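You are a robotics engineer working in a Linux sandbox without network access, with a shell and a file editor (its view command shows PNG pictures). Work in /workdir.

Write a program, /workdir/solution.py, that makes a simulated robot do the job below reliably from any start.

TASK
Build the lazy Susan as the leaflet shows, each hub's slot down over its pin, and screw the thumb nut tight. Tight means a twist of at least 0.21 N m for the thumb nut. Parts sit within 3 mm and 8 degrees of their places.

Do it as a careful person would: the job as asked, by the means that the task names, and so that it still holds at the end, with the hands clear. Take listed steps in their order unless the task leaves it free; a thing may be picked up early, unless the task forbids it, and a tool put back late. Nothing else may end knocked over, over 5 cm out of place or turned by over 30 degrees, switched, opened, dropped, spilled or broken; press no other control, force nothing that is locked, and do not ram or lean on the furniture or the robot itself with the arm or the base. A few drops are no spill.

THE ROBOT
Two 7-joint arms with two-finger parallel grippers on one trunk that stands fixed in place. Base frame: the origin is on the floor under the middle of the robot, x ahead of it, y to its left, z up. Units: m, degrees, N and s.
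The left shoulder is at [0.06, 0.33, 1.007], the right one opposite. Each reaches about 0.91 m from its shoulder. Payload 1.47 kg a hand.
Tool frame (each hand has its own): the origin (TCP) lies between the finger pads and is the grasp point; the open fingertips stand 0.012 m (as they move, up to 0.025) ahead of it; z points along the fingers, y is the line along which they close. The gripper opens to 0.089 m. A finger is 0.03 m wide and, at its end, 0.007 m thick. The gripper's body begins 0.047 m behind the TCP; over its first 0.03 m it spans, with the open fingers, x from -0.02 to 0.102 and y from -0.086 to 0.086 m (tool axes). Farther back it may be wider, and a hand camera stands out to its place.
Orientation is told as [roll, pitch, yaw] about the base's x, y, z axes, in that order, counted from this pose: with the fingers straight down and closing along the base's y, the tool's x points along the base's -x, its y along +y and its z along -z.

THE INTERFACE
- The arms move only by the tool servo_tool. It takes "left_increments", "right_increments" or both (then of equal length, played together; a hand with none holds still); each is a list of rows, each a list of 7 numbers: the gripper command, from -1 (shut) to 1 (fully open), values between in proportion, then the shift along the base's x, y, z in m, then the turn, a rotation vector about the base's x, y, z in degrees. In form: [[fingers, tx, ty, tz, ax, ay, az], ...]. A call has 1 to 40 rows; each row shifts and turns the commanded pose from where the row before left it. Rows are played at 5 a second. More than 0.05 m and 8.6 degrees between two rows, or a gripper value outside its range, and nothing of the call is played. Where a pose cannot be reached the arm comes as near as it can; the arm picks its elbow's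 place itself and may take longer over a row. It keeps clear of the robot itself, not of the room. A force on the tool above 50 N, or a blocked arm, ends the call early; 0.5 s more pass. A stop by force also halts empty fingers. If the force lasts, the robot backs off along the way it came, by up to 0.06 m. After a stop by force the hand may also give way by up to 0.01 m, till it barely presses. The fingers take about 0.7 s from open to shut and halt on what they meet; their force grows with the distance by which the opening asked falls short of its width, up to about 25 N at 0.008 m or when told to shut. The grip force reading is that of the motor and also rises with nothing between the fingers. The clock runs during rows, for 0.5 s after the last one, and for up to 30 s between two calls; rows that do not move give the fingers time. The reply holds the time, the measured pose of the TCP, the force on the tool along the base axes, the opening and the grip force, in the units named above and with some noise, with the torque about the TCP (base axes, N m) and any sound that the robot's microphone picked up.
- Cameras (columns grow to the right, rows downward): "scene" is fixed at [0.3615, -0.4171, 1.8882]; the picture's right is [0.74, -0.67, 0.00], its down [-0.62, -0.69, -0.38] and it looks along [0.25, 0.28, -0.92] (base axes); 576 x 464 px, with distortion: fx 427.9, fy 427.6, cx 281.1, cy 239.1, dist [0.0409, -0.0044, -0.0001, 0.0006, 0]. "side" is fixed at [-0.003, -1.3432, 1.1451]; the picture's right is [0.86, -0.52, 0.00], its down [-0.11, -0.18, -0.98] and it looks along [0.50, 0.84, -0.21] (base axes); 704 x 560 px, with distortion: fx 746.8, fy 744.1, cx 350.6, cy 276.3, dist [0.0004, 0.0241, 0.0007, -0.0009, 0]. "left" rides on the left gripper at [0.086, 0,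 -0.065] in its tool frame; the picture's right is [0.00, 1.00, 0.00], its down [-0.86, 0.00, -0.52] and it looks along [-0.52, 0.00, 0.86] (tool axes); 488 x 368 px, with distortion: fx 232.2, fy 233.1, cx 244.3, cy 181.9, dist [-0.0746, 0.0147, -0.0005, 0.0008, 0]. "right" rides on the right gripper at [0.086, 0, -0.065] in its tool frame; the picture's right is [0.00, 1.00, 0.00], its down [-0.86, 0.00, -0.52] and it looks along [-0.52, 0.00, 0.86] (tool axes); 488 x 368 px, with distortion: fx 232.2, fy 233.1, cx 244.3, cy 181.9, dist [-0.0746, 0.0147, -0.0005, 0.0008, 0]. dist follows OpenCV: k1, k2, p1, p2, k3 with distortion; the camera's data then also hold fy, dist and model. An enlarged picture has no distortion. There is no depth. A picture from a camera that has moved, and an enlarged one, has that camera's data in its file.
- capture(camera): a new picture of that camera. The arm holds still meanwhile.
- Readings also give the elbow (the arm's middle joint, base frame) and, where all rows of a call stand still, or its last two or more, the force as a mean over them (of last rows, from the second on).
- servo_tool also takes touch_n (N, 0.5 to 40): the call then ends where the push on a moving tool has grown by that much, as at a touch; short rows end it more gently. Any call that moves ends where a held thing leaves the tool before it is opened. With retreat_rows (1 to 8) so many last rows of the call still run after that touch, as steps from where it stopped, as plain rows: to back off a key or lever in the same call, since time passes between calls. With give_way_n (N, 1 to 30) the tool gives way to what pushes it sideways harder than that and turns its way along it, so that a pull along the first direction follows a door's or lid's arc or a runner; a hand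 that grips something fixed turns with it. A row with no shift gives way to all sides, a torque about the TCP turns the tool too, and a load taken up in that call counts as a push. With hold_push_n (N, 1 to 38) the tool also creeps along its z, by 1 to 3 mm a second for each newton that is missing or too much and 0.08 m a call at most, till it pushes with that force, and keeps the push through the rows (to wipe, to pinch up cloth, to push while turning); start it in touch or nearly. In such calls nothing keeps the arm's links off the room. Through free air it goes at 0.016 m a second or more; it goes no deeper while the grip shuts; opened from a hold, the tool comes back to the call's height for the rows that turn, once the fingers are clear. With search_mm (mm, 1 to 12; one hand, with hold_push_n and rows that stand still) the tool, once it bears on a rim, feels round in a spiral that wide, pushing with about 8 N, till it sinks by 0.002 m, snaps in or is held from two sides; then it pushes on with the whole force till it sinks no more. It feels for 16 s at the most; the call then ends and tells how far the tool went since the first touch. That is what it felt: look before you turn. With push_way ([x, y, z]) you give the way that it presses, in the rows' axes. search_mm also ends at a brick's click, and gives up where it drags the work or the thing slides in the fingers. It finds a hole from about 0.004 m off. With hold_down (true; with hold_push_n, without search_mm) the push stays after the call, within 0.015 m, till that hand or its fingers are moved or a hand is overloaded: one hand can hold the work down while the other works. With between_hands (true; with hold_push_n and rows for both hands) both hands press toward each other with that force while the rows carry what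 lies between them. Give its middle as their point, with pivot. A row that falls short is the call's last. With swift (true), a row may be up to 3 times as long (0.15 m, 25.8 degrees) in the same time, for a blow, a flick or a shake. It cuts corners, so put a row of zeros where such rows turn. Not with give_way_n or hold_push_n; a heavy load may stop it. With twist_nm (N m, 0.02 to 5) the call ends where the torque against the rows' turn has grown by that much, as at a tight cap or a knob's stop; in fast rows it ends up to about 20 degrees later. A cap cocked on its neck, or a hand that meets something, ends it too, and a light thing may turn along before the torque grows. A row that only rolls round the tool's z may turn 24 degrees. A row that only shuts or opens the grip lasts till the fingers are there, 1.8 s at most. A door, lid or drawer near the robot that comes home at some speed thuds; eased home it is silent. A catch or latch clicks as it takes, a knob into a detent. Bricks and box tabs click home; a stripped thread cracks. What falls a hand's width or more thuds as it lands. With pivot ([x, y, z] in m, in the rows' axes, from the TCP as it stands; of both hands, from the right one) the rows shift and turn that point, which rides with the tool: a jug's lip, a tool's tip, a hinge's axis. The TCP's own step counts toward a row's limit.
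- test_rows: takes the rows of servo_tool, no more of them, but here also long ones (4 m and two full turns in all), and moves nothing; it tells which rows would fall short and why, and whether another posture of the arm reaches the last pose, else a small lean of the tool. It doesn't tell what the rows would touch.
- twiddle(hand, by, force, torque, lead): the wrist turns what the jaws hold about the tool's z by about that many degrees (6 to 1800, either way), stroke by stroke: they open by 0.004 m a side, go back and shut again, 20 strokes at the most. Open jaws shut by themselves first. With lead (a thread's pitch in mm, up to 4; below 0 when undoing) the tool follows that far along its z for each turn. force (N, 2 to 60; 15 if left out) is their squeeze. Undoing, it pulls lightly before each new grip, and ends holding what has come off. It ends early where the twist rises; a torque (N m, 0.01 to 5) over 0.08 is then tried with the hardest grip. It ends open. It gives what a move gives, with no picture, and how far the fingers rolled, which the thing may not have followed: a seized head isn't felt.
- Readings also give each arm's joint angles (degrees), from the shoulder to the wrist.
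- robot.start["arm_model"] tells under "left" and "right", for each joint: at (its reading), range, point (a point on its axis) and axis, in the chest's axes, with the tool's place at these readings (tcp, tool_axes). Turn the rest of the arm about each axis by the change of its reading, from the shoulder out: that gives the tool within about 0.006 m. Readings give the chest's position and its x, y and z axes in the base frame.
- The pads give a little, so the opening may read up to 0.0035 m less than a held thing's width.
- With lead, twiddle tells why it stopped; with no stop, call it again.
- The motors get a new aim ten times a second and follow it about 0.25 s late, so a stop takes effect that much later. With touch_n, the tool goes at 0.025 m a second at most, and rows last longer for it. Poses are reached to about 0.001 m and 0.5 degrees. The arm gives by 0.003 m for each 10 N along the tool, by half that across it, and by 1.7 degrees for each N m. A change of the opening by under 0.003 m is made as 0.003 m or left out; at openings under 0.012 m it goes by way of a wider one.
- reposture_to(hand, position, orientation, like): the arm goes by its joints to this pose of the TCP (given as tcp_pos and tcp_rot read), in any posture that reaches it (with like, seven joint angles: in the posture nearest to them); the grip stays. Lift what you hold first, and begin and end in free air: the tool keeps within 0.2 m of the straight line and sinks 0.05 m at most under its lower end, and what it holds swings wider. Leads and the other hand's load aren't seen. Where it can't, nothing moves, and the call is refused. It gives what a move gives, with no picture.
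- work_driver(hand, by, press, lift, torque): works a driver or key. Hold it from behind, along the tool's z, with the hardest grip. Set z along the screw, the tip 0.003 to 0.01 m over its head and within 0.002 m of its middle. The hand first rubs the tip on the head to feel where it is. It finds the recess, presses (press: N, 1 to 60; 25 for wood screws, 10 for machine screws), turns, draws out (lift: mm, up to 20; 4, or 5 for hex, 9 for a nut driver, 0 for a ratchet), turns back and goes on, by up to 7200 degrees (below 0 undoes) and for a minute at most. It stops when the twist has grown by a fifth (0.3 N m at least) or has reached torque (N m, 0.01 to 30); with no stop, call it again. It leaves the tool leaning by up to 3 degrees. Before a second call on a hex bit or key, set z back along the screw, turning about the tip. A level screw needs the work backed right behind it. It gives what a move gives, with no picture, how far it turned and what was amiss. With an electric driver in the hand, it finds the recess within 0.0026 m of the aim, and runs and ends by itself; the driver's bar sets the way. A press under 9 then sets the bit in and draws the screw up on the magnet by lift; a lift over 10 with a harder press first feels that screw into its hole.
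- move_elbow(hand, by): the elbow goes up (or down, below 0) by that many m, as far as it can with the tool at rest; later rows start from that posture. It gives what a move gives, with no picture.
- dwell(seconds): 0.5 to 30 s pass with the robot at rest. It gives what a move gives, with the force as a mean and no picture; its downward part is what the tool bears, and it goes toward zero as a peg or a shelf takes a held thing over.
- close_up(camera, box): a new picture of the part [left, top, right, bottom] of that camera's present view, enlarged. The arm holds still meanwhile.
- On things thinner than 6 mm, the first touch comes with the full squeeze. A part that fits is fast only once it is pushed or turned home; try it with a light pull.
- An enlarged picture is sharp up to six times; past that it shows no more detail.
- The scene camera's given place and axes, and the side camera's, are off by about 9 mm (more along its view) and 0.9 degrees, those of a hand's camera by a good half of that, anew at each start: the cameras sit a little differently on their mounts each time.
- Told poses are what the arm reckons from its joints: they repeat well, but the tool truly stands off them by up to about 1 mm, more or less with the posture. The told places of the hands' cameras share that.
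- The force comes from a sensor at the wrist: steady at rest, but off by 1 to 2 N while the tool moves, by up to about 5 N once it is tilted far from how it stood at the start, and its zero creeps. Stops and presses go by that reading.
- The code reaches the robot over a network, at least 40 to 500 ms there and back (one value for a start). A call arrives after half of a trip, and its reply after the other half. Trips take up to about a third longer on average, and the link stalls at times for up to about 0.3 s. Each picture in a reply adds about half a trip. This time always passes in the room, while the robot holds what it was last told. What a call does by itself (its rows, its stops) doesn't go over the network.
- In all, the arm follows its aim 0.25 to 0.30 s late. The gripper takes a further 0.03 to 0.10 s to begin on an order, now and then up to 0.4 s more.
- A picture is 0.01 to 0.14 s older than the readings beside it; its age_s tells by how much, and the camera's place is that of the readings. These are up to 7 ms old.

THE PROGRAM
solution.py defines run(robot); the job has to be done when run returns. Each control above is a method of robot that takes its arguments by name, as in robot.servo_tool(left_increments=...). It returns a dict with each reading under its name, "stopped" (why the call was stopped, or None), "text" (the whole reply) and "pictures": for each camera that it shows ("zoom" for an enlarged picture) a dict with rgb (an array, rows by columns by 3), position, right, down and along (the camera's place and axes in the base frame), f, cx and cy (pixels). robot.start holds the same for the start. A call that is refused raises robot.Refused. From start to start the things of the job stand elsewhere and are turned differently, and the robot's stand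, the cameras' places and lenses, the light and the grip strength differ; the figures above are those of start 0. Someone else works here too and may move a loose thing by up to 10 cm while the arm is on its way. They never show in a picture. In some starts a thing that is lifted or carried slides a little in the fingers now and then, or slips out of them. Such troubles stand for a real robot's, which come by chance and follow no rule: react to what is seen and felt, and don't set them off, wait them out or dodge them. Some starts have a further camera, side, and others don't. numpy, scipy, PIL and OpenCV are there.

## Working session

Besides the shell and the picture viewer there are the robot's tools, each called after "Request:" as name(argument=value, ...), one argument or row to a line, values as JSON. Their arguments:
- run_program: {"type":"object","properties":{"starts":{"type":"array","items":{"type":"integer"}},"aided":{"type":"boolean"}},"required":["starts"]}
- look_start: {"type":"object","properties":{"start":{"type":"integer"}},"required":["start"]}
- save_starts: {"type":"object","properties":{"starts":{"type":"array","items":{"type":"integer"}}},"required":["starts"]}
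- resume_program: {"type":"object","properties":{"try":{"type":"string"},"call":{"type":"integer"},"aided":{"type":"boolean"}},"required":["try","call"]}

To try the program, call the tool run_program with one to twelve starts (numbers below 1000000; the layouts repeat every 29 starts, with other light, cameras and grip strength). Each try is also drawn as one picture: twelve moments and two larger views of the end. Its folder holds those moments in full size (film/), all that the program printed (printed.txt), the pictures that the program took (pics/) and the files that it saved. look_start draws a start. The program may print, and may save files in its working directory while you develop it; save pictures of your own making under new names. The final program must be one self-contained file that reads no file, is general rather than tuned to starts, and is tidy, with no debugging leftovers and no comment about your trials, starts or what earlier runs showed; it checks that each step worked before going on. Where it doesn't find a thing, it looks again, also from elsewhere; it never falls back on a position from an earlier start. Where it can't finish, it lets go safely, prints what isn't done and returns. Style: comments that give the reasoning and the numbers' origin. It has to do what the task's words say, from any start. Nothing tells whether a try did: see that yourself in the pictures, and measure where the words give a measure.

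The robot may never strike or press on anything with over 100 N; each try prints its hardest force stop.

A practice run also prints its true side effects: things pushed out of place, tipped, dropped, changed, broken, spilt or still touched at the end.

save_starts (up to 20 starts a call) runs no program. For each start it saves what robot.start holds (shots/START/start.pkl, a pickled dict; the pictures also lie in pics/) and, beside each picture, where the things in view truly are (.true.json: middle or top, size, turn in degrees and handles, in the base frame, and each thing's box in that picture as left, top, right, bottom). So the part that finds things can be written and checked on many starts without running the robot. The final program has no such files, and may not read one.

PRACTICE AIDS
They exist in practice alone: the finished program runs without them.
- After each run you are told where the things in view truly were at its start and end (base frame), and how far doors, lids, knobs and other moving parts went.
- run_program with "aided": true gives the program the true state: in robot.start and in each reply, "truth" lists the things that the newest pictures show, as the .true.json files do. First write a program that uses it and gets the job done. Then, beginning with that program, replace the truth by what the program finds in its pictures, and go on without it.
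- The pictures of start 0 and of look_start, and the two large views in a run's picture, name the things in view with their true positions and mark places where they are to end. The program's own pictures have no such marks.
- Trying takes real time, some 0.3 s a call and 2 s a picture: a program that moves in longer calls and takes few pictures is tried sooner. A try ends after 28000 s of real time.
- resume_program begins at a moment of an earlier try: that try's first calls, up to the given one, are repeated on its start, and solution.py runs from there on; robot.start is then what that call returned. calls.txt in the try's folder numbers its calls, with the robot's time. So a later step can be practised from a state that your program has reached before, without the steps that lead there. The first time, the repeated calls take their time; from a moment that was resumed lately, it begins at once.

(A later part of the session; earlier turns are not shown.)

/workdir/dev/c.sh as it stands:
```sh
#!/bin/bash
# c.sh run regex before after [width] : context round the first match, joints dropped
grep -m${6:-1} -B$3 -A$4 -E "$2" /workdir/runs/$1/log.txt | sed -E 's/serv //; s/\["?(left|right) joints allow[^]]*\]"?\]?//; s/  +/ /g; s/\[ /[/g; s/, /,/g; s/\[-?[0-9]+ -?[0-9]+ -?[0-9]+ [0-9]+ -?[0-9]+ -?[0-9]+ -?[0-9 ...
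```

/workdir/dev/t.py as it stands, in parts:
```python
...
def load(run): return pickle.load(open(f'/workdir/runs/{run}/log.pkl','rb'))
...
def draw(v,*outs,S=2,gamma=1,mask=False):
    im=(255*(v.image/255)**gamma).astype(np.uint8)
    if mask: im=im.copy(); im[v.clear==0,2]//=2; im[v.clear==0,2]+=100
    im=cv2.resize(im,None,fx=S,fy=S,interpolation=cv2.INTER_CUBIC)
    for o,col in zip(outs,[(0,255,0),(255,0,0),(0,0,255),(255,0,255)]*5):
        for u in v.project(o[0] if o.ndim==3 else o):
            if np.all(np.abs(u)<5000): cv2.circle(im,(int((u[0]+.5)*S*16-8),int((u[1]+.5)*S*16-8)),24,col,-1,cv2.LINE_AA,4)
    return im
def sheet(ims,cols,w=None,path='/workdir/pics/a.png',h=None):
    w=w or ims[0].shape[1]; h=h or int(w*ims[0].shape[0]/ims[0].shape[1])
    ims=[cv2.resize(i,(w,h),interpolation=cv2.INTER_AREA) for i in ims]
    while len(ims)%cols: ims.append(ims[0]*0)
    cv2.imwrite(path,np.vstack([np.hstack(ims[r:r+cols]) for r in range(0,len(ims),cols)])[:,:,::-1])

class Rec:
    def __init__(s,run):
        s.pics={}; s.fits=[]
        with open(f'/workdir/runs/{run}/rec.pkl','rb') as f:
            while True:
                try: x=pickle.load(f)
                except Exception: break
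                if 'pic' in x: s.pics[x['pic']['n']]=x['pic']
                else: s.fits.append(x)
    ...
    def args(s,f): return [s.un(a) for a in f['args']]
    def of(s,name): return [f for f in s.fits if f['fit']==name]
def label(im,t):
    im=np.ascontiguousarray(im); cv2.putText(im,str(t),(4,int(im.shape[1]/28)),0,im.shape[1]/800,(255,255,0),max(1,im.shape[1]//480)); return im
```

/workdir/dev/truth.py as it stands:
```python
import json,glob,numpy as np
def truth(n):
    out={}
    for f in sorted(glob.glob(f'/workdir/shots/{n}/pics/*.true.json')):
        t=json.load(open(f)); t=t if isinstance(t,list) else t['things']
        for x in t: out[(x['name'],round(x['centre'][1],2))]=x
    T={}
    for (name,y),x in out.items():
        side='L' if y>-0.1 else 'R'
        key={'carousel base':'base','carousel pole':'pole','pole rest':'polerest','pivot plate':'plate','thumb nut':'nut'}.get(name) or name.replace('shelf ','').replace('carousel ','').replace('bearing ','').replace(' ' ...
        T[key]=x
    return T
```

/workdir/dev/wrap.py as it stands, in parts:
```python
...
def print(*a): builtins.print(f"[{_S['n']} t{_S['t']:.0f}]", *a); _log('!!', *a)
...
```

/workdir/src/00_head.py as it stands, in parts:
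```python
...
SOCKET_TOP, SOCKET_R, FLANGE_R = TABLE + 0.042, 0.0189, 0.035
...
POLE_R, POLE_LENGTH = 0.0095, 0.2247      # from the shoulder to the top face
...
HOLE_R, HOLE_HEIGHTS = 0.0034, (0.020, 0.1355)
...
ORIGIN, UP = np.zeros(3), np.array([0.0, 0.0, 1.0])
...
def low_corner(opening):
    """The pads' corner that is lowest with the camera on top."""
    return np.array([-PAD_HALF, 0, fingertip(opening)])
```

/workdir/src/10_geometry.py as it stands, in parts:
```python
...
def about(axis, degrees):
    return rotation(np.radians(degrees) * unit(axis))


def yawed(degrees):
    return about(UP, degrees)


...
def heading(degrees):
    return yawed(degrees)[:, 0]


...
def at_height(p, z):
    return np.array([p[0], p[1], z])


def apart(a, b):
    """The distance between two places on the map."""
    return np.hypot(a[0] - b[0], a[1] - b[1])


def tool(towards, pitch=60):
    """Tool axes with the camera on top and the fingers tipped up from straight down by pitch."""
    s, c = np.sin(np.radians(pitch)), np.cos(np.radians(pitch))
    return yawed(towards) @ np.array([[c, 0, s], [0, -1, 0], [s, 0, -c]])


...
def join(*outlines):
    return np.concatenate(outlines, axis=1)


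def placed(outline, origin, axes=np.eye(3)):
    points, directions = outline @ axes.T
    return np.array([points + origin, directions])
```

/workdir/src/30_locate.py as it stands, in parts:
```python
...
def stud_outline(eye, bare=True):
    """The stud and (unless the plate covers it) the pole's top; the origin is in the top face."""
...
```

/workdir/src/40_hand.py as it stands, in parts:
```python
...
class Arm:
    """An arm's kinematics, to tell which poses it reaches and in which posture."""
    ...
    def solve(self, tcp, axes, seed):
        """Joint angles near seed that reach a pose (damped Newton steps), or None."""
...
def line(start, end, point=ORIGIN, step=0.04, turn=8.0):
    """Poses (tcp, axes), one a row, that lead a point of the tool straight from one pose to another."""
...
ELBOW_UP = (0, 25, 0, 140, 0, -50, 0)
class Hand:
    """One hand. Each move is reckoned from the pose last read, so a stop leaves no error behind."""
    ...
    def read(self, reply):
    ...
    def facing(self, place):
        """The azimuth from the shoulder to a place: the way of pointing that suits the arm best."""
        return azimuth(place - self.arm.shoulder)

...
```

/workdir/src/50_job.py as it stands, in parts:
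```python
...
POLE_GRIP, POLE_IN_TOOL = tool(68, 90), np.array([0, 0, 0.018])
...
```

```bash
cd /workdir && sed -n '/== fit the lower shelf/,/does not reach/p' runs/037_start19/log.txt | grep -E '^[0-9]+ t|==' | sed -E 's/serv //; s/  +/ /g; s/\[ /[/g; s/ F \[[^]]*\] M [^ ]+//' | head -42 | cut -c1-120; for r in runs/03[367]_*; do echo -n "$r: "; grep -E '^[0-9]+ t[0-9]+ serv' $r/log.txt | grep -E ' 1\.0[4-9][0-9]* *\] az' | sed -E 's/.* o [0-9.]+ \[ *//; s/\].*//' | awk '{if($4<75) printf "%s ", $4}' | cut -c1-100; echo; done
```

```text
== fit the lower shelf
148 t270 r 12 [0.5496 -0.4399 0.8909] az0 o 0.0237 [-20 16 -6 154 -31 -52 7] 
149 t274 l 14 [0.7199 -0.0538 1.0664] az-30 o 0.0499 [35 28 -4 94 18 -2 -16] 
151 t278 l 12 [0.6762 0.2592 0.8341] az-7 o 0.0602 [-1 37 9 130 3 -47 -7] 
154 t281 l 4 [0.7515 0.2539 0.8242] az-7 o 0.0499 [0 46 8 113 4 -38 -8] 
156 t282 l 3 [0.7501 0.2535 0.8104] az-6 o 0.0499 [1 48 8 112 4 -41 -9] 
157 t285 l 11 [0.7518 0.2535 0.776 ] az-6 o 0.0499 [1 54 7 109 4 -43 -8] touch 
158 t287 l 3 [0.7517 0.2534 0.776 ] az-6 o 0.0336 [1 54 7 109 4 -43 -8] 
159 t289 l 6 [0.7515 0.2538 0.8212] az-6 o 0.0336 [1 47 7 112 4 -39 -8] 
160 t292 l 10 [0.7536 0.1026 1.0935] az-6 o 0.0333 [68 32 -54 98 40 4 -12] 
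161 t294 l 7 [0.7186 -0.0546 1.0929] az-30 o 0.0333 [52 28 -23 90 45 6 -35] 
162 t296 l 3 [0.7192 -0.0531 1.0789] az-30 o 0.0333 [50 29 -19 90 48 3 -39] 
164 t297 l 4 [0.7781 -0.0897 1.0754] az-30 o 0.0326 [47 45 -24 68 43 12 -28] 
165 t298 l 3 [0.7791 -0.0892 1.0701] az-30 o 0.0326 [47 45 -23 68 43 12 -29] 
166 t299 l 3 [0.7794 -0.0893 1.069 ] az-30 o 0.0326 [47 45 -23 68 43 11 -29] 
167 t304 l 18 [0.7792 -0.0893 1.0246] az-30 o 0.0326 [44 47 -17 70 45 5 -34] touch 
168 t311 l 36 [0.779 -0.0892 0.8638] az-30 o 0.0326 [28 63 15 67 44 -15 -53] touch ['stopped in row 36 (left hand): the 
169 t313 l 3 [0.7789 -0.0892 0.8637] az-30 o 0.0496 [28 63 15 67 44 -15 -53] 
170 t314 l 3 [0.7769 -0.0876 0.8938] az-30 o 0.0496 [30 58 10 70 46 -12 -51] 
171 t316 l 3 [0.7769 -0.0877 0.894 ] az-30 o 0.0237 [30 58 11 70 46 -12 -51] 
172 t317 l 6 [0.7772 -0.0876 0.8813] az-30 o 0.0237 [28 60 14 69 44 -14 -52] touch ['stopped in row 5 (left hand): the f
173 t319 l 4 [0.7256 -0.0581 0.9114] az-30 o 0.0237 [16 48 29 92 39 -25 -52] 
== fit the lower collar
174 t321 l 8 [0.5768 0.1176 0.8797] az-7 o 0.0595 [0 32 40 138 42 -59 -30] 
175 t323 l 7 [0.5131 0.2777 0.8358] az-6 o 0.0595 [-25 32 33 161 7 -70 -18] 
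178 t327 l 4 [0.5841 0.2624 0.7998] az8 o 0.0477 [-10 46 32 140 31 -71 -22] 
180 t328 l 3 [0.5826 0.2618 0.7868] az8 o 0.0477 [-10 49 32 139 29 -72 -22] 
181 t330 l 7 [0.5838 0.2622 0.768 ] az8 o 0.0477 [-9 52 30 137 28 -74 -21] touch 
182 t332 l 3 [0.5839 0.2622 0.7681] az8 o 0.032 [-9 52 30 137 28 -74 -21] 
183 t334 l 6 [0.5836 0.2621 0.8129] az8 o 0.032 [-11 43 33 141 32 -69 -22] 
184 t338 l 13 [0.718 -0.0533 1.0698] az-30 o 0.032 [13 50 52 52 112 -38 -144] 
187 t339 l 4 [0.73 -0.0622 1.0694] az-30 o 0.032 [21 60 60 29 110 -46 -158] ['left hand out of reach, approached as far 
188 t340 l 2 [0.7311 -0.0609 1.0698] az-30 o 0.032 [21 60 60 29 110 -46 -158] 
189 t341 move l 0 [0.7311 -0.0609 1.0699] az-30 o 0.032 [21 60 60 29 110 -46 -158] ['left hand out of reach, approached 
190 t342 l 4 [0.7307 -0.0615 1.0689] az-30 o 0.032 [20 61 65 29 105 -47 -157] ['left hand out of reach, approached as fa
191 t343 l 2 [0.731 -0.0613 1.0694] az-30 o 0.032 [20 61 64 29 105 -47 -157] 
192 t344 move l 0 [0.731 -0.0613 1.0693] az-30 o 0.032 [20 61 64 29 105 -47 -157] ['left hand out of reach, approached a
193 t344 l 4 [0.7313 -0.0613 1.068 ] az-30 o 0.032 [19 62 70 30 100 -48 -156] ['left hand out of reach, approached as fa
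194 t346 l 2 [0.7314 -0.0611 1.0682] az-30 o 0.032 [19 62 70 30 100 -48 -156] 
195 t346 move l 0 [0.7314 -0.0612 1.0682] az-30 o 0.032 [19 62 70 30 100 -48 -156] ['left hand out of reach, approached 
runs/033_start0: 66 70 60 59 59 60 60 62 62 64 64 63 63 63 63 63 63 64 64 63 63 64 64 64 64 63 63 63 63 64 64 64 64 6

runs/033_start10: 
runs/033_start11: 67 67 68 69 

runs/033_start12: 
runs/033_start13: 69 71 60 62 62 61 61 61 61 60 60 60 60 60 60 61 61 62 61 61 61 59 59 61 60 60 60 61 61 60 61 60 60 6

runs/033_start14: 69 71 61 61 61 63 63 63 63 65 65 65 65 67 67 65 65 66 66 66 65 65 65 66 66 66 66 65 65 64 64 66 66 6

runs/033_start3: 70 71 72 73 65 66 67 67 72 72 72 73 73 73 73 70 57 56 56 58 58 59 59 60 60 62 62 63 63 64 64 65 65 6

runs/033_start5: 
runs/033_start7: 
runs/033_start9: 62 64 54 54 54 57 57 57 57 59 59 58 58 59 59 57 57 58 58 58 58 58 58 58 58 58 58 58 58 58 58 58 58 5

runs/036_start11: 69 70 71 73 73 66 66 66 67 67 67 67 67 68 67 67 70 70 69 69 66 66 67 67 66 66 66 66 65 65 66 66 66 6

runs/037_start1: 68 68 68 69 69 69 69 70 70 71 71 71 71 71 71 71 71 72 72 72 72 72 72 72 72 71 71 71 71 71 71 71 71 7

runs/037_start16: 
runs/037_start19: 68 68 68 52 29 29 29 29 30 30 69 70 70 69 70 71 71 71 70 71 70 72 72 73 70 56 55 55 56 56 57 57 59 5

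runs/037_start2: 63 64 66 66 65 66 66 67 66 68 70 70 71 60 28 28 25 25 27 27 70 62 27 28 28 27 27 27 70 45 28 28 27 2

runs/037_start20: 73 74 73 74 71 71 74 73 74 74 74 74 37 41 44 59 59 68 56 56 56 56 56 57 57 56 56 58 58 58 58 58 58 5

runs/037_start21: 58 59 61 61 62 62 52 53 52 53 61 61 64 64 65 48 28 28 28 28 28 28 68 61 25 25 29 26 29 27 71 63 27 2

runs/037_start22: 65 67 73 64 64 64 66 66 67 67 67 67 69 69 69 69 69 68 70 70 68 68 69 69 69 69 69 69 68 68 68 68 69 6

runs/037_start23: 
runs/037_start24: 68 56 56 56 58 58 60 60 61 61 61 61 60 60 60 60 62 62 61 61 61 61 61 61 61 61 60 60 62 62 62 62 61 6

runs/037_start25: 
runs/037_start4: 66 68 68 66 68 73 73 74 65 65 65 65 65 66 66 66 66 67 67 70 70 68 68 70 70 69 69 69 69 68 68 68 68 6

runs/037_start8: 65 66 67 69 70 71 61 60 60 61 61 61 61 62 62 62 62 63 63 64 64 64 64 66 66 66 66 66 66 66 66 66 66 6
```

```bash
cd /workdir && python3 - <<'E'
import pickle,numpy as np
s=pickle.load(open('/workdir/shots/21/start.pkl','rb'))
m=s['arm_model']['right']
for k,v in m.items(): print(k,v)
E
cat dev/kin.py | head -60
```

```text
at [81.94, -26.38, -49.37, 121.74, -20.23, 76.97, -139.53]
range [[-175.0, 175.0], [-116.0, 118.0], [-175.0, 175.0], [-3.0, 181.0], [-175.0, 175.0], [-95.0, 178.0], [-175.0, 175.0]]
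point [[0.06, -0.33, 0.0], [0.06, -0.33, 0.0], [0.0418, -0.4589, 0.2625], [0.0855, -0.4342, 0.2777], [0.3693, -0.2274, 0.2714], [0.3693, -0.2274, 0.2714], [0.4271, -0.1781, 0.1744]]
axis [[0.0, 0.0, 1.0], [-0.9901, 0.1401, 0.0], [-0.0623, -0.4399, 0.8959], [-0.5494, 0.7645, 0.3372], [0.7414, 0.6322, -0.2253], [-0.6488, 0.761, 0.0004], [-0.0001, 0.0005, -1.0]]
slides [False, False, False, False, False, False, False]
tcp [0.4271, -0.178, 0.0246]
tool_axes [[-1.0, 0.0004, 0.0001], [0.0004, 1.0, 0.0005], [-0.0001, 0.0005, -1.0]]
import numpy as np
from scipy.spatial.transform import Rotation as Rot
def rotv(v):
    a=np.linalg.norm(v)
    if a<1e-12: return np.eye(3)
    k=v/a; K=np.array([[0,-k[2],k[1]],[k[2],0,-k[0]],[-k[1],k[0],0]])
    return np.eye(3)+np.sin(a)*K+(1-np.cos(a))*K@K
class Arm:
    def __init__(s,start,h):
        m=start['arm_model'][h]; c=np.array(start['chest position'])
        s.q0=np.radians(m['at']); s.lim=np.radians(m['range'])
        s.pt=np.array(m['point'])+c; s.ax=np.array(m['axis']); s.ax/=np.linalg.norm(s.ax,axis=1)[:,None]
        s.tcp=np.array(m['tcp'])+c; s.R=np.array(m['tool_axes']).T
    def fk(s,q):
        R=np.eye(3); t=np.zeros(3); P=[];A=[]
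        for i in range(7):
            P.append(R@s.pt[i]+t); A.append(R@s.ax[i])
            Ri=rotv(s.ax[i]*(q[i]-s.q0[i]))
            t=t+R@(s.pt[i]-Ri@s.pt[i]); R=R@Ri
        return R@s.tcp+t,R@s.R,np.array(P),np.array(A)
    def ik(s,p,R,q,it=80,margin=0.03):
        q=np.array(q,float)
        for _ in range(it):
            p1,R1,P,A=s.fk(q)
            e=np.r_[p-p1,0.3*Rot.from_matrix(R@R1.T).as_rotvec()]
            if np.linalg.norm(e)<2e-4: break
            J=np.r_[np.cross(A,p1-P).T,0.3*A.T]
            dq=J.T@np.linalg.solve(J@J.T+1e-4*np.eye(6),e)
            dq*=min(1,0.4/np.abs(dq).max())
            q=np.clip(q+dq,s.lim[:,0]+margin,s.lim[:,1]-margin)
        return q,np.linalg.norm(e)
def tool(az,pitch):
    a,p=np.radians([az,pitch])
    z=np.array([np.sin(p)*np.cos(a),np.sin(p)*np.sin(a),-np.cos(p)])
    x=np.array([np.cos(p)*np.cos(a),np.cos(p)*np.sin(a),np.sin(p)])
    return np.c_[x,np.cross(z,x),z]
def ik7(arm,p,R,seed,j7):
    # posture with the last joint held
    q=np.radians(seed).astype(float); q[6]=np.radians(j7)
    for _ in range(100):
        p1,R1,P,A=arm.fk(q)
        e=np.r_[p-p1,0.3*Rot.from_matrix(R@R1.T).as_rotvec()]
        if np.linalg.norm(e)<2e-4: break
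        J=np.r_[np.cross(A,p1-P).T,0.3*A.T][:,:6]
        dq=J.T@np.linalg.solve(J@J.T+1e-4*np.eye(6),e); dq*=min(1,0.3/np.abs(dq).max())
        q[:6]+=dq
    return q,np.linalg.norm(e)
```

```bash
cd /workdir/dev && cat > k2.py <<'E'
from t import *
import re,os
class R:
    def __init__(s,st): s.start=st
def calls(run):
    out={'l':[],'r':[]}
    for l in open(f'/workdir/runs/{run}/log.txt'):
        m=re.match(r'(\d+) t\d+ (\w+) ([lr]) (\d+) \[([^]]*)\].*?\[([- \d]+)\] (.*)',l)
        if m: out[m[3]].append((int(m[1]),m[2],int(m[4]),np.array(m[5].split(),float),np.array(m[6].split(),float),m[7]))
    return out
def fk(arm,j):
    turn,shift=np.eye(3),np.zeros(3)
    for p,d,c in zip(arm.points,arm.directions,j-arm.readings):
        own=about(d,c); turn,shift=turn@own,shift+turn@(p-own@p)
    return turn@arm.tcp+shift,turn@arm.axes
def follow(arm,j,goal,step=0.02):
    for p in line(fk(arm,j),goal,step=step,turn=4):
        j=arm.solve(*p,j)
        if j is None: return None
    return j
if __name__=='__main__':
  for run in ('037_start19','037_start21'):
    n=int(run.split('start')[1]); st=pickle.load(open(f'/workdir/shots/{n}/start.pkl','rb'))
    for side in ('left','right'):
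        arm=Arm(st,side); C=calls(run)[side[0]]
        for a,b in zip(C,C[1:]):
            if b[1]=='serv' and np.linalg.norm(a[3]-b[3])>0.15 and b[3][2]>1.0 and b[0]<430:
                j=follow(arm,a[4],fk(arm,b[4]))
                print(run,side[0],b[0],a[4].astype(int),'->',b[4].astype(int),'pred',None if j is None else j.round().astype(int))
E
python3 k2.py | sed -E 's/  +/ /g; s/037_start//'
```

```text
19 l 149 [ 8 14 -6 159 2 -53 2] -> [ 35 28 -4 94 18 -2 -16] pred [ 35 28 -4 94 19 -2 -17]
19 l 160 [ 1 47 7 112 4 -39 -8] -> [ 68 32 -54 98 40 4 -12] pred [ 68 32 -54 98 41 4 -13]
19 l 161 [ 68 32 -54 98 40 4 -12] -> [ 52 28 -23 90 45 6 -35] pred [ 52 28 -23 90 45 6 -35]
19 l 184 [-11 43 33 141 32 -69 -22] -> [ 13 50 52 52 112 -38 -144] pred [ 14 50 50 52 114 -37 -145]
19 l 211 [ 14 37 8 143 30 -62 -5] -> [ 44 28 -13 92 40 1 -33] pred [ 45 28 -14 92 42 1 -34]
19 l 281 [ -9 37 22 148 -15 -59 -16] -> [ 49 29 -18 93 28 0 -18] pred [ 50 29 -19 93 29 0 -19]
19 l 303 [ 9 35 5 151 1 -66 -4] -> [ 36 27 -5 94 18 -1 -15] pred [ 36 27 -5 94 17 -1 -14]
19 l 399 [ 5 42 14 130 4 -51 -11] -> [ 37 16 -5 109 21 -5 -18] pred [ 38 16 -6 109 23 -5 -20]
19 r 110 [ 2 38 -3 136 -2 -54 2] -> [ 21 13 -2 115 6 -8 -5] pred [ 21 13 -2 115 6 -8 -5]
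19 r 136 [ -1 35 -8 153 -1 -67 5] -> [ 19 13 0 115 7 -9 -6] pred [ 19 13 0 115 9 -9 -8]
19 r 320 [-17 16 -9 154 -30 -53 7] -> [ 18 13 0 116 2 -9 -1] pred [ 18 13 0 116 0 -9 1]
19 r 331 [ -8 60 -2 84 -2 -23 3] -> [ 57 23 -56 110 18 -1 4] pred [ 57 23 -56 110 19 -1 3]
19 r 332 [ 57 23 -56 110 18 -1 4] -> [ 27 12 -7 113 20 -5 -18] pred [ 27 12 -7 113 20 -5 -18]
19 r 358 [-21 20 8 151 2 -50 -3] -> [ 21 13 1 114 28 -8 -26] pred [ 21 13 1 114 29 -8 -26]
19 r 423 [-24 33 11 137 4 -50 -8] -> [-54 54 82 103 -52 16 -4] pred [-54 56 83 102 -56 18 -2]
21 l 159 [ 4 14 -2 160 2 -53 0] -> [ 38 31 -6 90 22 0 -18] pred [ 39 31 -7 90 24 0 -20]
21 l 170 [ -2 48 11 112 6 -39 -12] -> [ 65 36 -53 94 41 6 -12] pred [ 66 37 -54 94 44 7 -14]
21 l 171 [ 65 36 -53 94 41 6 -12] -> [ 53 32 -26 84 48 8 -35] pred [ 52 32 -24 84 46 7 -34]
21 l 272 [ 2 36 17 149 -4 -62 -12] -> [ 50 33 -20 88 31 2 -19] pred [ 50 33 -20 88 32 2 -19]
21 l 293 [ 6 36 8 148 2 -63 -5] -> [ 36 31 -5 90 18 0 -15] pred [ 37 31 -6 90 20 0 -16]
21 l 343 [ 5 34 0 152 0 -66 1] -> [ 35 30 -4 90 15 0 -14] pred [ 35 30 -4 90 16 0 -15]
21 l 368 [ 35 46 -44 152 -9 -69 33] -> [ 22 31 7 88 -28 0 24] pred [ 21 31 8 88 -29 0 25]
21 r 123 [ -5 34 -2 151 -13 -65 0] -> [ 38 16 -18 112 23 -7 -16] pred [ 38 16 -18 112 23 -7 -16]
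21 r 146 [ 0 40 6 134 1 -54 -4] -> [ 20 15 -1 113 13 -8 -11] pred [ 20 15 -1 113 14 -8 -12]
21 r 194 [-17 35 0 146 0 -60 0] -> [ 16 15 3 113 17 -8 -16] pred [ 16 15 3 113 17 -8 -16]
21 r 306 [ -4 18 -24 153 -34 -54 14] -> [ 15 15 -1 113 -17 -9 16] pred [ 15 15 -1 113 -20 -9 18]
21 r 317 [ 2 49 -19 110 -11 -39 22] -> [ 51 24 -53 107 9 0 14] pred [ 51 24 -53 107 7 0 16]
21 r 318 [ 51 24 -53 107 9 0 14] -> [ 23 13 -5 112 9 -4 -8] pred [ 24 13 -6 112 11 -4 -9]
21 r 390 [ 2 41 -31 142 -8 -60 23] -> [ 5 49 -20 48 -108 -59 104] pred [ 4 49 -18 48 -109 -58 104]
21 r 416 [ -2 40 -27 142 -7 -60 20] -> [ 5 40 -14 61 -112 -49 102] pred [ 4 40 -12 61 -113 -48 102]
```

```bash
cd /workdir/dev && cat > k3.py <<'E'
from k2 import *
st=pickle.load(open('/workdir/shots/21/start.pkl','rb'))
pt=low_corner(0.04)-tool(0).T@[0.0015,0,0.004]
def P(place,az): return place-tool(az)@pt,tool(az)
def f(j): return '  -' if j is None else f'{j[3]:3.0f}'
for side in ('left','right'):
  h=Hand(R(st),side); arm=h.arm
  for bx,by in ((0.74,-0.1),(0.80,-0.11),(0.80,-0.19),(0.85,-0.1),(0.88,-0.1),(0.8,-0.02),(0.66,-0.1)):
    top=np.array([bx,by,1.0065]); fa=h.facing(top); row=[]
    for off in (-30,-20,-10,0,10,20,30):
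        hov=top+0.035*UP-0.07*heading(fa+off)
        j=arm.solve(*P(top+0.035*UP-0.07*heading(fa),fa),ELBOW_UP)
        js=[]
        for g in (P(hov,fa+off),P(top+0.033*UP,fa+off),P(at_height(top,0.797),fa+off)):
            j=None if j is None else follow(arm,j,g); js.append(j)
        row.append(f(js[1])+f(js[2]))
    print(side,bx,by,' | '.join(row))
E
python3 k3.py
```

```text
left 0.74 -0.1  75 79 |  81 83 |  84 85 |  85 84 |  84 83 |  80 81 |  74 77
left 0.8 -0.11  45 52 |  56 59 |  61 61 |  62 61 |  61 60 |  56 58 |  45 52
left 0.8 -0.19   -  - |   -  - |   -  - |   -  - |   -  - |   -  - |   -  -
left 0.85 -0.1   -  - |   -  - |   -  - |  31 27 |   -  - |   -  - |   -  -
left 0.88 -0.1   -  - |   -  - |   -  - |   -  - |   -  - |   -  - |   -  -
left 0.8 -0.02  70 74 |  76 79 |  80 80 |  80 80 |  79 79 |  76 77 |  69 73
left 0.66 -0.1  97101 | 102104 | 104105 | 104105 | 102102 |  99 98 |  94 95
right 0.74 -0.1  99 98 | 102102 | 105107 | 110110 | 108109 | 105105 | 100101
right 0.8 -0.11  86 89 |  91 92 |  95 95 |  96 96 |  95 95 |  92 94 |  87 90
right 0.8 -0.19  92 94 |  97 97 | 100100 | 101101 | 100101 |  97 99 |  92 95
right 0.85 -0.1  68 72 |  75 76 |  78 78 |  79 79 |  78 79 |  75 77 |  68 73
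right 0.88 -0.1  53 58 |  62 64 |  66 66 |  68 67 |  66 67 |  62 65 |  53 59
right 0.8 -0.02  76 79 |  82 83 |  85 85 |  86 86 |  86 86 |  82 85 |  77 81
right 0.66 -0.1 119122 | 124126 | 127128 | 128128 | 126127 | 123125 | 119120
```

```bash
cd /workdir/dev && cat > q11.py <<'E'
from t import *
import os
for run in sorted(os.listdir('/workdir/runs')):
    if not os.path.exists(f'/workdir/runs/{run}/rec.pkl'): continue
    n=int(run.split('start')[1]); R=Rec(run)
    if n>31: continue
    T0=list(truth(n).values()); seen=set(); out=[]
    for k,p in R.pics.items():
        for t in p['truth'] or []:
            if t['centre'][2]<0.765 and 'rest' not in t['name']:
                d,t0=min(((apart(t['centre'],o['centre']),o) for o in T0 if o['name']==t['name']),key=lambda x:x[0])
                if d>0.015 and t['name'] not in seen:
                    seen.add(t['name']); out.append(f"{t['name'].split()[-1]}@{k} {np.array(t0['centre'][:2])}+{np.subtract(t['centre'],t0['centre'])[:2].round(3)} dy{t['yaw']-t0['yaw']:.0f}")
    if out and not run.startswith('034'): print(run,*out,sep='  ')
    elif out: print(run,*[o for o in out if 'base' in o],sep='  ')
print(len([r for r in os.listdir('/workdir/runs') if os.path.exists(f'/workdir/runs/{r}/rec.pkl')]))
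E
python3 q11.py
```

```text
031_start2  pin@176 [0.738 0.08 ]+[ 0.1 -0.1] dy170
032_start11  base@13 [ 0.802 -0.084]+[-0.085 -0.041] dy-2
032_start13  pole@185 [ 0.557 -0.118]+[-0.004  0.047] dy82
032_start8  pole@141 [ 0.547 -0.082]+[-0.028 -0.012] dy86  pin@141 [ 0.669 -0.266]+[-0.174  0.092] dy-19  hub@141 [ 0.56 -0.27]+[-0.122  0.174] dy14
033_start10  hub@215 [ 0.664 -0.378]+[-0.069  0.032] dy-7
033_start13  plate@314 [0.665 0.407]+[-0.007 -0.066] dy6
033_start7  base@45 [ 0.737 -0.105]+[0.059 0.006] dy1
034_start11
034_start15
034_start17
034_start18
034_start5
034_start7
036_start11  base@47 [ 0.802 -0.084]+[-0.082  0.013] dy0
037_start19  plate@387 [0.589 0.331]+[ 0.07  -0.178] dy-31
037_start21  hub@105 [0.57  0.081]+[-0.015  0.056] dy-4
037_start22  ring@308 [0.574 0.205]+[0.086 0.095] dy-3
37
```

```bash
cd /workdir && grep -E '~ map' runs/037_start23/log.txt | head -9 | cut -c1-330; dev/c.sh 037_start21 'hub is not where' 7 12 170; dev/c.sh 037_start22 'lay awkw' 24 0 150 | grep -E '~|zoom|==|!!'; dev/c.sh 037_start22 "top is not" 5 0 150 2
```

```text
  ~ map 3 hub(0.574,0.138;0.98) ring(0.561,0.206;0.94) collar(0.567,0.290;0.82) shelf(0.758,0.232;0.98)
  ~ map 5 ring(0.562,0.207;0.96) collar(0.569,0.291;0.91) pin(0.746,0.071;0.79) plate(0.575,0.390;0.74) pole(0.569,-0.058;0.63) pole(0.797,-0.316;0.57) shelf(0.761,0.233;0.95)
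  ~ map 9 hub(0.569,-0.340;0.99) ring(0.546,-0.410;0.93) nut(0.604,-0.599;0.78) pin(0.686,-0.273;0.71) shelf(0.740,-0.435;0.94)
  ~ map 11 hub(0.570,-0.333;0.99) ring(0.547,-0.403;0.95) collar(0.572,-0.466;0.81) pole(0.560,-0.066;0.80) pin(0.685,-0.267;0.76) shelf(0.737,-0.426;0.89)
  ~ map 29 hub(0.571,0.133;0.98) ring(0.557,0.203;0.93) pin(0.692,-0.267;0.82) pole(0.566,-0.069;0.76) pin(0.737,0.070;0.69) shelf(0.749,0.228;0.83)
  ~ map 59 pin(0.694,-0.268;0.90) shelf(0.749,-0.429;0.93)
  ~ map 69 ring(0.550,-0.407;0.95) pin(0.694,-0.267;0.93) shelf(0.749,-0.432;0.99)
  ~ map 78 pin(0.694,-0.268;0.90) shelf(0.752,-0.432;0.60)
  ~ map 87 hub(0.572,-0.334;0.99) ring(0.549,-0.408;0.94) pin(0.694,-0.268;0.93) collar(0.575,-0.473;0.76) shelf(0.749,-0.432;0.99)
 ~ map 102 hub(0.569,0.080;0.98) ring(0.579,0.209;0.96) collar(0.571,0.288;0.83) pin(0.637,0.067;0.81) shelf(0.761,0.250;0.77)
103 zoom l hub[0.57,0.081,0.751]y-83t0 pin[0.638,0.067,0.757]y-112t90
 ~ locate_lying V103 hub -> ([0.5693 0.0808 0.74 ] 1.000)
 ~ locate_notch V103 -> (6.901 0.407)
104 t232 l 4 [0.5573 0.0854 0.8096] az-25 F [0.0,0.0,-0.2] M -0.01 o 0.0595  
105 zoom l pin[0.638,0.067,0.757]y-112t90 hub[0.555,0.137,0.751]y-87t0
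 ~ locate_lying V105 hub -> ([0.5636 0.0918 0.74 ] 0.138)
!! fit the lower hub: the hub is not where it was seen
106 t235 l 5 [0.5193 0.141 0.8901] az-30 F [-0.1,-0.2,-0.2] M 0.01 o 0.0  
108 t238 l 5 [0.5085 0.1427 0.8351] az-46 F [0.1,-0.1,-0.1] M -0.02 o 0.0601  
 ~ map 109 hub(0.554,0.136;0.98) pin(0.639,0.066;0.82)
!! fit the lower hub: the hub is not where it was seen
110 t243 l 7 [0.5198 0.1403 0.8913] az-10 F [0.0,0.1,-0.3] M -0.02 o 0.0  
 ~ moved 1.6 in 2
113 t248 l 7 [0.5487 0.3203 0.8903] az-0 F [0.2,-0.1,-0.2] M 0.0 o 0.0  
114 t250 r 5 [0.4946 -0.3645 0.8353] az19 F [-0.5,-0.1,-0.3] M 0.02 o 0.0601  
 ~ map 115 hub(0.576,-0.334;0.98) ring(0.661,-0.276;0.96) collar(0.581,-0.494;0.89) shelf(0.761,-0.468;0.99)
116 zoom r hub[0.577,-0.334,0.751]y-96t0 ring[0.663,-0.276,0.744]y-97t0
 ~ locate_lying V116 hub -> ([0.5766 -0.3341 0.74 ] 1.000)
 ~ locate_notch V116 -> (-6.519 0.425)
 ~ over hub -0.1
== fit the upper ring
 ~ map 293 plate(0.581,0.361;0.98) ring(0.575,0.205;0.95) collar(0.556,0.266;0.73)
294 zoom l ring[0.574,0.205,0.744]y-78t0 collar[0.555,0.267,0.747]y-82t0
 ~ locate_lying V294 ring -> ([0.575 0.2048 0.74 ] 1.000)
!! fit the upper ring: the ring lay awkwardly
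420 t798 r 12 [0.6951 -0.1586 1.0714] az43 F [-1.2,0.3,-0.4] M -0.16 o 0.0308  
421 zoom r nut[0.704,-0.149,1.05]y-2t0 plate[0.753,-0.102,1.013]y-137t0
 ~ locate_held V421 nut -> ([0.7045 -0.1496 1.0409] R[-0.4 -0.3 58.4] 0.960)
422 zoom r nut[0.704,-0.149,1.05]y-2t0 plate[0.753,-0.102,1.013]y-137t0
 ~ locate_pole_top V422 -> ([0.7467 -0.1053 1.0075] 0.406)
!! screw the thumb nut tight: the pole's top is not where it was seen
--
438 t829 r 12 [0.6947 -0.1585 1.0718] az43 F [-0.9,0.2,-0.4] M -0.12 o 0.0308  
439 zoom r nut[0.704,-0.15,1.05]y-2t0 plate[0.753,-0.102,1.013]y-137t0
 ~ locate_held V439 nut -> ([0.7039 -0.1496 1.0401] R[-0.5 -0.1 57.9] 0.940)
440 zoom r nut[0.704,-0.149,1.05]y-2t0 plate[0.753,-0.102,1.013]y-137t0
 ~ locate_pole_top V440 -> ([0.7467 -0.1052 1.0075] 0.373)
!! screw the thumb nut tight: the pole's top is not where it was seen
```

```bash
cd /workdir && grep -E '~ map' runs/037_start22/log.txt | head -24 | grep -oE 'map [0-9]+|[a-z]+\(0\.[5-7][0-9]*,0\.[0-3][0-9]*;[0-9.]*\)' | tr '\n' ' '; cd dev; python3 - <<'E'
from t import *
R=Rec('037_start22'); ims=[]
for f in R.of('locate_pole_top')[-3:]:
    v,top,bare,reach=R.args(f); x,s=f['out']
    print(top,x,s)
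    ims.append(label(draw(v,placed(stud_outline(v.eye-x,bare),x),S=1),v.n))
sheet(ims,3,w=480)
E
```

```text
map 3 ring(0.571,0.207;0.92) collar(0.554,0.267;0.74) plate(0.579,0.358;0.69) pin(0.652,0.080;0.48) shelf(0.761,0.256;0.91) map 5 plate(0.579,0.350;0.97) ring(0.572,0.199;0.95) collar(0.554,0.259;0.86) pin(0.639,0.069;0.82) hub(0.566,0.104;0.70) shelf(0.761,0.243;0.91) map 8 map 10 map 28 hub(0.566,0.107;0.98) ring(0.572,0.205;0.94) pin(0.646,0.072;0.81) pole(0.581,0.315;0.53) map 61 pin(0.645,0.071;0.91) shelf(0.773,0.250;0.80) map 100 hub(0.567,0.107;0.98) ring(0.575,0.204;0.96) collar(0.555,0.266;0.88) shelf(0.773,0.250;0.96) map 126 map 154 shelf(0.779,0.254;0.93) map 178 map 204 map 268 map 293 plate(0.581,0.361;0.98) ring(0.575,0.205;0.95) collar(0.556,0.266;0.73) map 308 plate(0.581,0.361;0.98) ring(0.660,0.299;0.96) map 336 map 363 plate(0.581,0.361;0.98) collar(0.555,0.266;0.86) map 388 plate(0.581,0.361;0.98) map 411 map 429 map 447 [ 0.7546 -0.1026  1.0076] [ 0.7467 -0.1053  1.0075] 0.40625
[ 0.7546 -0.1026  1.0076] [ 0.7467 -0.1052  1.0075] 0.373134328358209
[ 0.7546 -0.1026  1.0076] [ 0.7523 -0.1027  1.0074] 0.6029411764705882
```

View /workdir/pics/a.png

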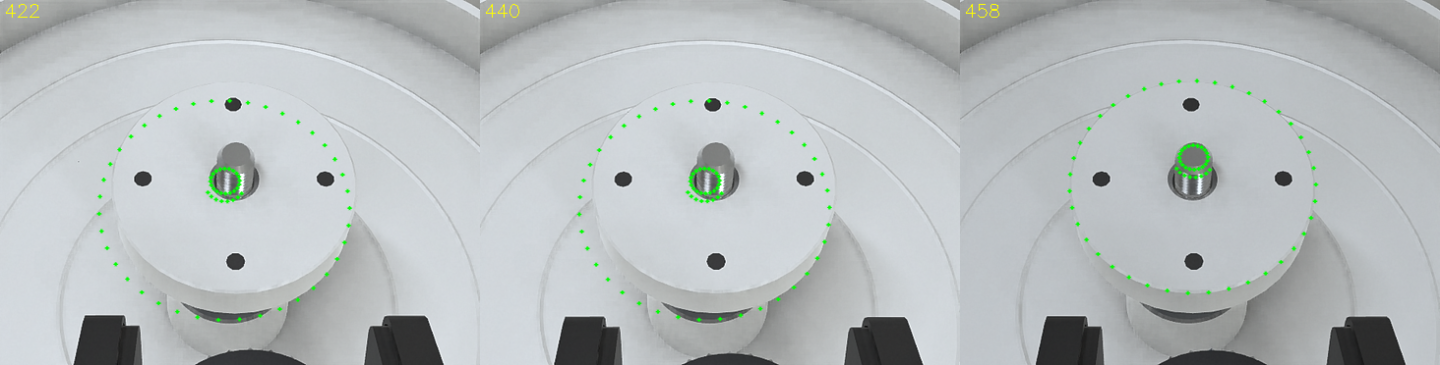

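```bash
cd /workdir/dev && cat > k4.py <<'E'
from k2 import *
print({(k[:5],t['tilt']) for n in range(29) for k,t in truth(n).items()})
st=pickle.load(open('/workdir/shots/21/start.pkl','rb'))
L,Rr=Hand(R(st),'left'),Hand(R(st),'right')
pt=low_corner(0.04)-tool(0).T@[0.0015,0,0.004]; tip=low_corner(0.006)+tool(0).T@[0.028,0,0.0045]
def el(h,place,axes,point=ORIGIN):
    j=h.arm.solve(place-axes@point,axes,(h.facing(place),)+ELBOW_UP[1:]); return 0 if j is None else j[3]
def worst(s,yaw):
    top=s+POLE_LENGTH*UP; o={}
    o['tang']=min(el(L,s+off,tool(a,64)) for off,a in [((-0.118, 0.02, 0.018), -28), ((-0.038, 0.125, 0.028), -42)])
    o['watch']=min(el(L,s+h*UP+(-0.038, 0.135, 0.018),tool(-50,62)) for h in HOLE_HEIGHTS)
    o['pinL']=min(el(L,s+h*UP,about(heading(yaw),-50)@tool(yaw),tip) for h in HOLE_HEIGHTS)
    o['topL']=el(L,top+0.033*UP,tool(L.facing(s)+20),pt)
    o['pole']=min(el(Rr,s+h*UP+POLE_LENGTH/2*UP,yawed(yaw)@POLE_GRIP,POLE_IN_TOOL) for h in (0,0.115))
    o['pinR']=min(el(Rr,s+h*UP,tool(yaw),tip) for h in HOLE_HEIGHTS)
    o['topR']=el(Rr,top+0.033*UP,tool(Rr.facing(s)+20),pt)
    o['nut']=min(el(Rr,top+0.02*UP,tool(Rr.facing(s)+a,82),np.array([-0.015,0,0.012])) for a in (-20,20))
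    return o
for yaw in (-10,0,8):
  print('yaw',yaw)
  for x in (0.74,0.78,0.80,0.82,0.84,0.86):
    row=[]
    for y in (-0.19,-0.16,-0.13,-0.10,-0.07,-0.04,-0.01):
        o=worst(np.array([x,y,SOCKET_TOP]),yaw); k=min(o,key=o.get); row.append(f'{k:>5}{o[k]:3.0f}')
    print(x,*row)
E
python3 k4.py
```

```text
{('shelf', 0), ('plate', 0), ('base', 0), ('pinR', 90), ('ringL', 0), ('pinre', 0), ('nut', 0), ('colla', 0), ('pinL', 90), ('ringR', 0), ('hubR', 0), ('poler', 0), ('pole', 90), ('hubL', 0)}
yaw -10
0.74  topL  0  topL  0  topL  0  topL  0  topL  0  topL  0  topL 40
0.78  topL  0  topL  0  topL  0  topL  0  topL  0  topL  0  topL  0
0.8  topL  0  topL  0  topL  0  topL  0  topL  0  topL  0  topL  0
0.82  topL  0  topL  0  topL  0  topL  0  topL  0  topL  0  topL  0
0.84  pinL  0  topL  0  topL  0  topL  0  topL  0  topL  0 watch  0
0.86  pinL  0  pinL  0  topL  0  topL  0  topL  0  topL  0 watch  0
yaw 0
0.74  topL  0  topL  0  topL  0  topL  0  topL  0  topL  0  pole  0
0.78  topL  0  topL  0  topL  0  topL  0  topL  0  topL  0  topL  0
0.8  topL  0  topL  0  topL  0  topL  0  topL  0  topL  0  topL  0
0.82  topL  0  topL  0  topL  0  topL  0  topL  0  topL  0  topL  0
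0.84  pinL  0  topL  0  topL  0  topL  0  topL  0  topL  0 watch  0
0.86  pinL  0  pinL  0  topL  0  topL  0  topL  0  topL  0 watch  0
yaw 8
0.74  pinL  0  topL  0  topL  0  topL  0  topL  0  topL  0  pole  0
0.78  pinL  0  pinL  0  topL  0  topL  0  topL  0  topL  0  topL  0
0.8  pinL  0  pinL  0  topL  0  topL  0  topL  0  topL  0  topL  0
0.82  topL  0  topL  0  pinL  0  topL  0  topL  0  topL  0  topL  0
0.84  pinL  0  topL  0  topL  0  pinL  0  topL  0  topL  0 watch  0
0.86  pinL  0  pinL  0  topL  0  topL  0  topL  0  topL  0 watch  0
```

```bash
cd /workdir/dev && python3 - <<'E'
s=open('k4.py').read()
s=s.replace("j=h.arm.solve(place-axes@point,axes,(h.facing(place),)+ELBOW_UP[1:]); return 0 if j is None else j[3]",
"""a=tool(h.facing(place)); j=h.arm.solve(place-0.1*heading(h.facing(place))-a@point,a,ELBOW_UP)
    j=follow(h.arm,j,(place-axes@point,axes),0.04); return 0 if j is None else j[3]""")
open('k4.py','w').write(s)
E
python3 k4.py | tail -n +2
```

```text
yaw -10
0.74  topL 59  pole 63  pole 66  pole 67  pole 68  pole 68  pinR 56
0.78  pole  0  pole  0  pole  0  pole  0  pole  0  pole  0  pole  0
0.8  topL  0  pole  0  pole  0  pole  0  pole  0  pole  0  pole  0
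0.82  topL  0  topL  0  pole  0  pole  0  pole  0  pole  0  pole  0
0.84  pinL  0  topL  0  topL  0  topL  0  pole  0  pole  0  pole  0
0.86  pinL  0  pinL  0  topL  0  topL  0  topL  0  pole  0  pole  0
yaw 0
0.74  pole  0  pole  0  pole  0  pole  0  pole  0  pole  0  pole  0
0.78  pole  0  pole  0  pole  0  pole  0  pole  0  pole  0  pole  0
0.8  topL  0  pole  0  pole  0  pole  0  pole  0  pole  0  pole  0
0.82  topL  0  topL  0  pole  0  pole  0  pole  0  pole  0  pole  0
0.84  pinL  0  topL  0  topL  0  topL  0  pole  0  pole 53  pole 50
0.86  pinL  0  pinL  0  topL  0  topL  0  topL  0  pole 36  pole 28
yaw 8
0.74  pinL  0  pole  0  pole  0  pole  0  pole  0  pole  0  pole  0
0.78  pinL  0  pinL  0  pole  0  pole  0  pole  0  pole  0  pole  0
0.8  topL  0  pinL  0  pole  0  pole  0  pole  0  pole  0  pole  0
0.82  topL  0  topL  0  pole  0  pole  0  pole  0  pole  0  pole 44
0.84  pinL  0  topL  0  topL  0  topL  0  pole  0  pole  0  pole  0
0.86  pinL  0  pinL  0  topL  0  topL  0  topL  0  pole  0  pole  0
```

```bash
cd /workdir && for r in 037_start21 037_start2 037_start24 036_start11; do sed -n '/== stand/,/== fit the lower pin/p' runs/$r/log.txt | grep -E ' r [0-9]+ .*az[5-8]' | tail -5 | head -1 | sed -E 's/ F \[[^]]*\] M [^ ]+//' | cut -c1-110; done; cd dev; python3 - <<'E'
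s=open('k4.py').read()
s=s.replace("o['pole']=min(el(Rr,s+h*UP+POLE_LENGTH/2*UP,yawed(yaw)@POLE_GRIP,POLE_IN_TOOL) for h in (0,0.115))",
"""o['pole']=min((lambda j: 0 if j is None else j[3])(follow(Rr.arm,np.array(SEED,float),(s+h*UP+POLE_LENGTH/2*UP-yawed(yaw)@POLE_GRIP@POLE_IN_TOOL,yawed(yaw)@POLE_GRIP))) for h in (0,0.115))""")
s=s.replace("def worst","SEED=[c for c in calls('037_start21')['r'] if c[0]<60 and c[1]=='serv' and 'touch' in c[5]][-1][4]; print(SEED)\ndef worst")
open('k4.py','w').write(s)
E
python3 k4.py | tail -n +2
```

```text
49 t119 serv r 18 [ 0.7942 -0.1223  0.8929] az63 o 0.0187 [ -26   66   45   77   79   46 -139] touch 
49 t106 serv r 18 [ 0.7948 -0.1122  0.8944] az71 o 0.0188 [ -23   72   45   66   65   53 -127] touch ['stopped
40 t92 serv r 14 [ 0.6951 -0.1144  0.9825] az54 o 0.0188 [ -22   29   32  112  116   53 -151]  
82 t168 serv r 18 [ 0.7125 -0.0885  0.8951] az62 o 0.0184 [ -16   46   27  100  107   58 -153] touch ['stopped
[ -26.   66.   45.   77.   79.   46. -139.]
yaw -10
0.74  topL 59  topL 67  topR 74  topL 80  pinR 80  pinR 70  pinR 56
0.78  topL 30  topL 50  topL 60  topL 67  pinR 62  pinR 46  pinR  0
0.8  topL  0  topL 32  topL 49  topL 59  pinR 56  pinR  0  pinR  0
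0.82  topL  0  topL  0  topL 30  topL 48  pinR 32  pinR  0  pinR  0
0.84  pinL  0  topL  0  topL  0  topL  0  topL 45  topL 55  pole 61
0.86  pinL  0  pinL  0  topL  0  topL  0  topL  0  topL 41  topL 51
yaw 0
0.74  pinL 58  topL 67  topR 74  topL 80  topL 86  pole 88  pinR 80
0.78  topL 30  topL 50  topL 60  topL 67  topL 74 watch 75  pinR 72
0.8  topL  0  topL 32  topL 49  topL 59  topL 66  pole 69 watch 62
0.82  topL  0  topL  0  topL 30  topL 48  topL 57  pole 61  pole 59
0.84  pinL  0  topL  0  topL  0  topL  0  topL 45  pole 51  pole 48
0.86  pinL  0  pinL  0  topL  0  topL  0  topL  0  pole 33  pole 24
yaw 8
0.74  pinL  0  pinL 54  pinL 68  pinL 78  pole 81  pole 81  pole 79
0.78  pinL  0  pinL  0  pinL 52  pinL 66  pole 67  pole 66  pole 65
0.8  topL  0  pinL  0  pinL 34  pinL 57  pole 58  pole 57  pole 55
0.82  topL  0  topL  0  topL 30  pinL 46  pole 46  pole 45  pole 42
0.84  pinL  0  topL  0  topL  0  topL  0  pole  0  pole  0  pole  0
0.86  pinL  0  pinL  0  topL  0  topL  0  topL  0  pole  0  pole  0
```

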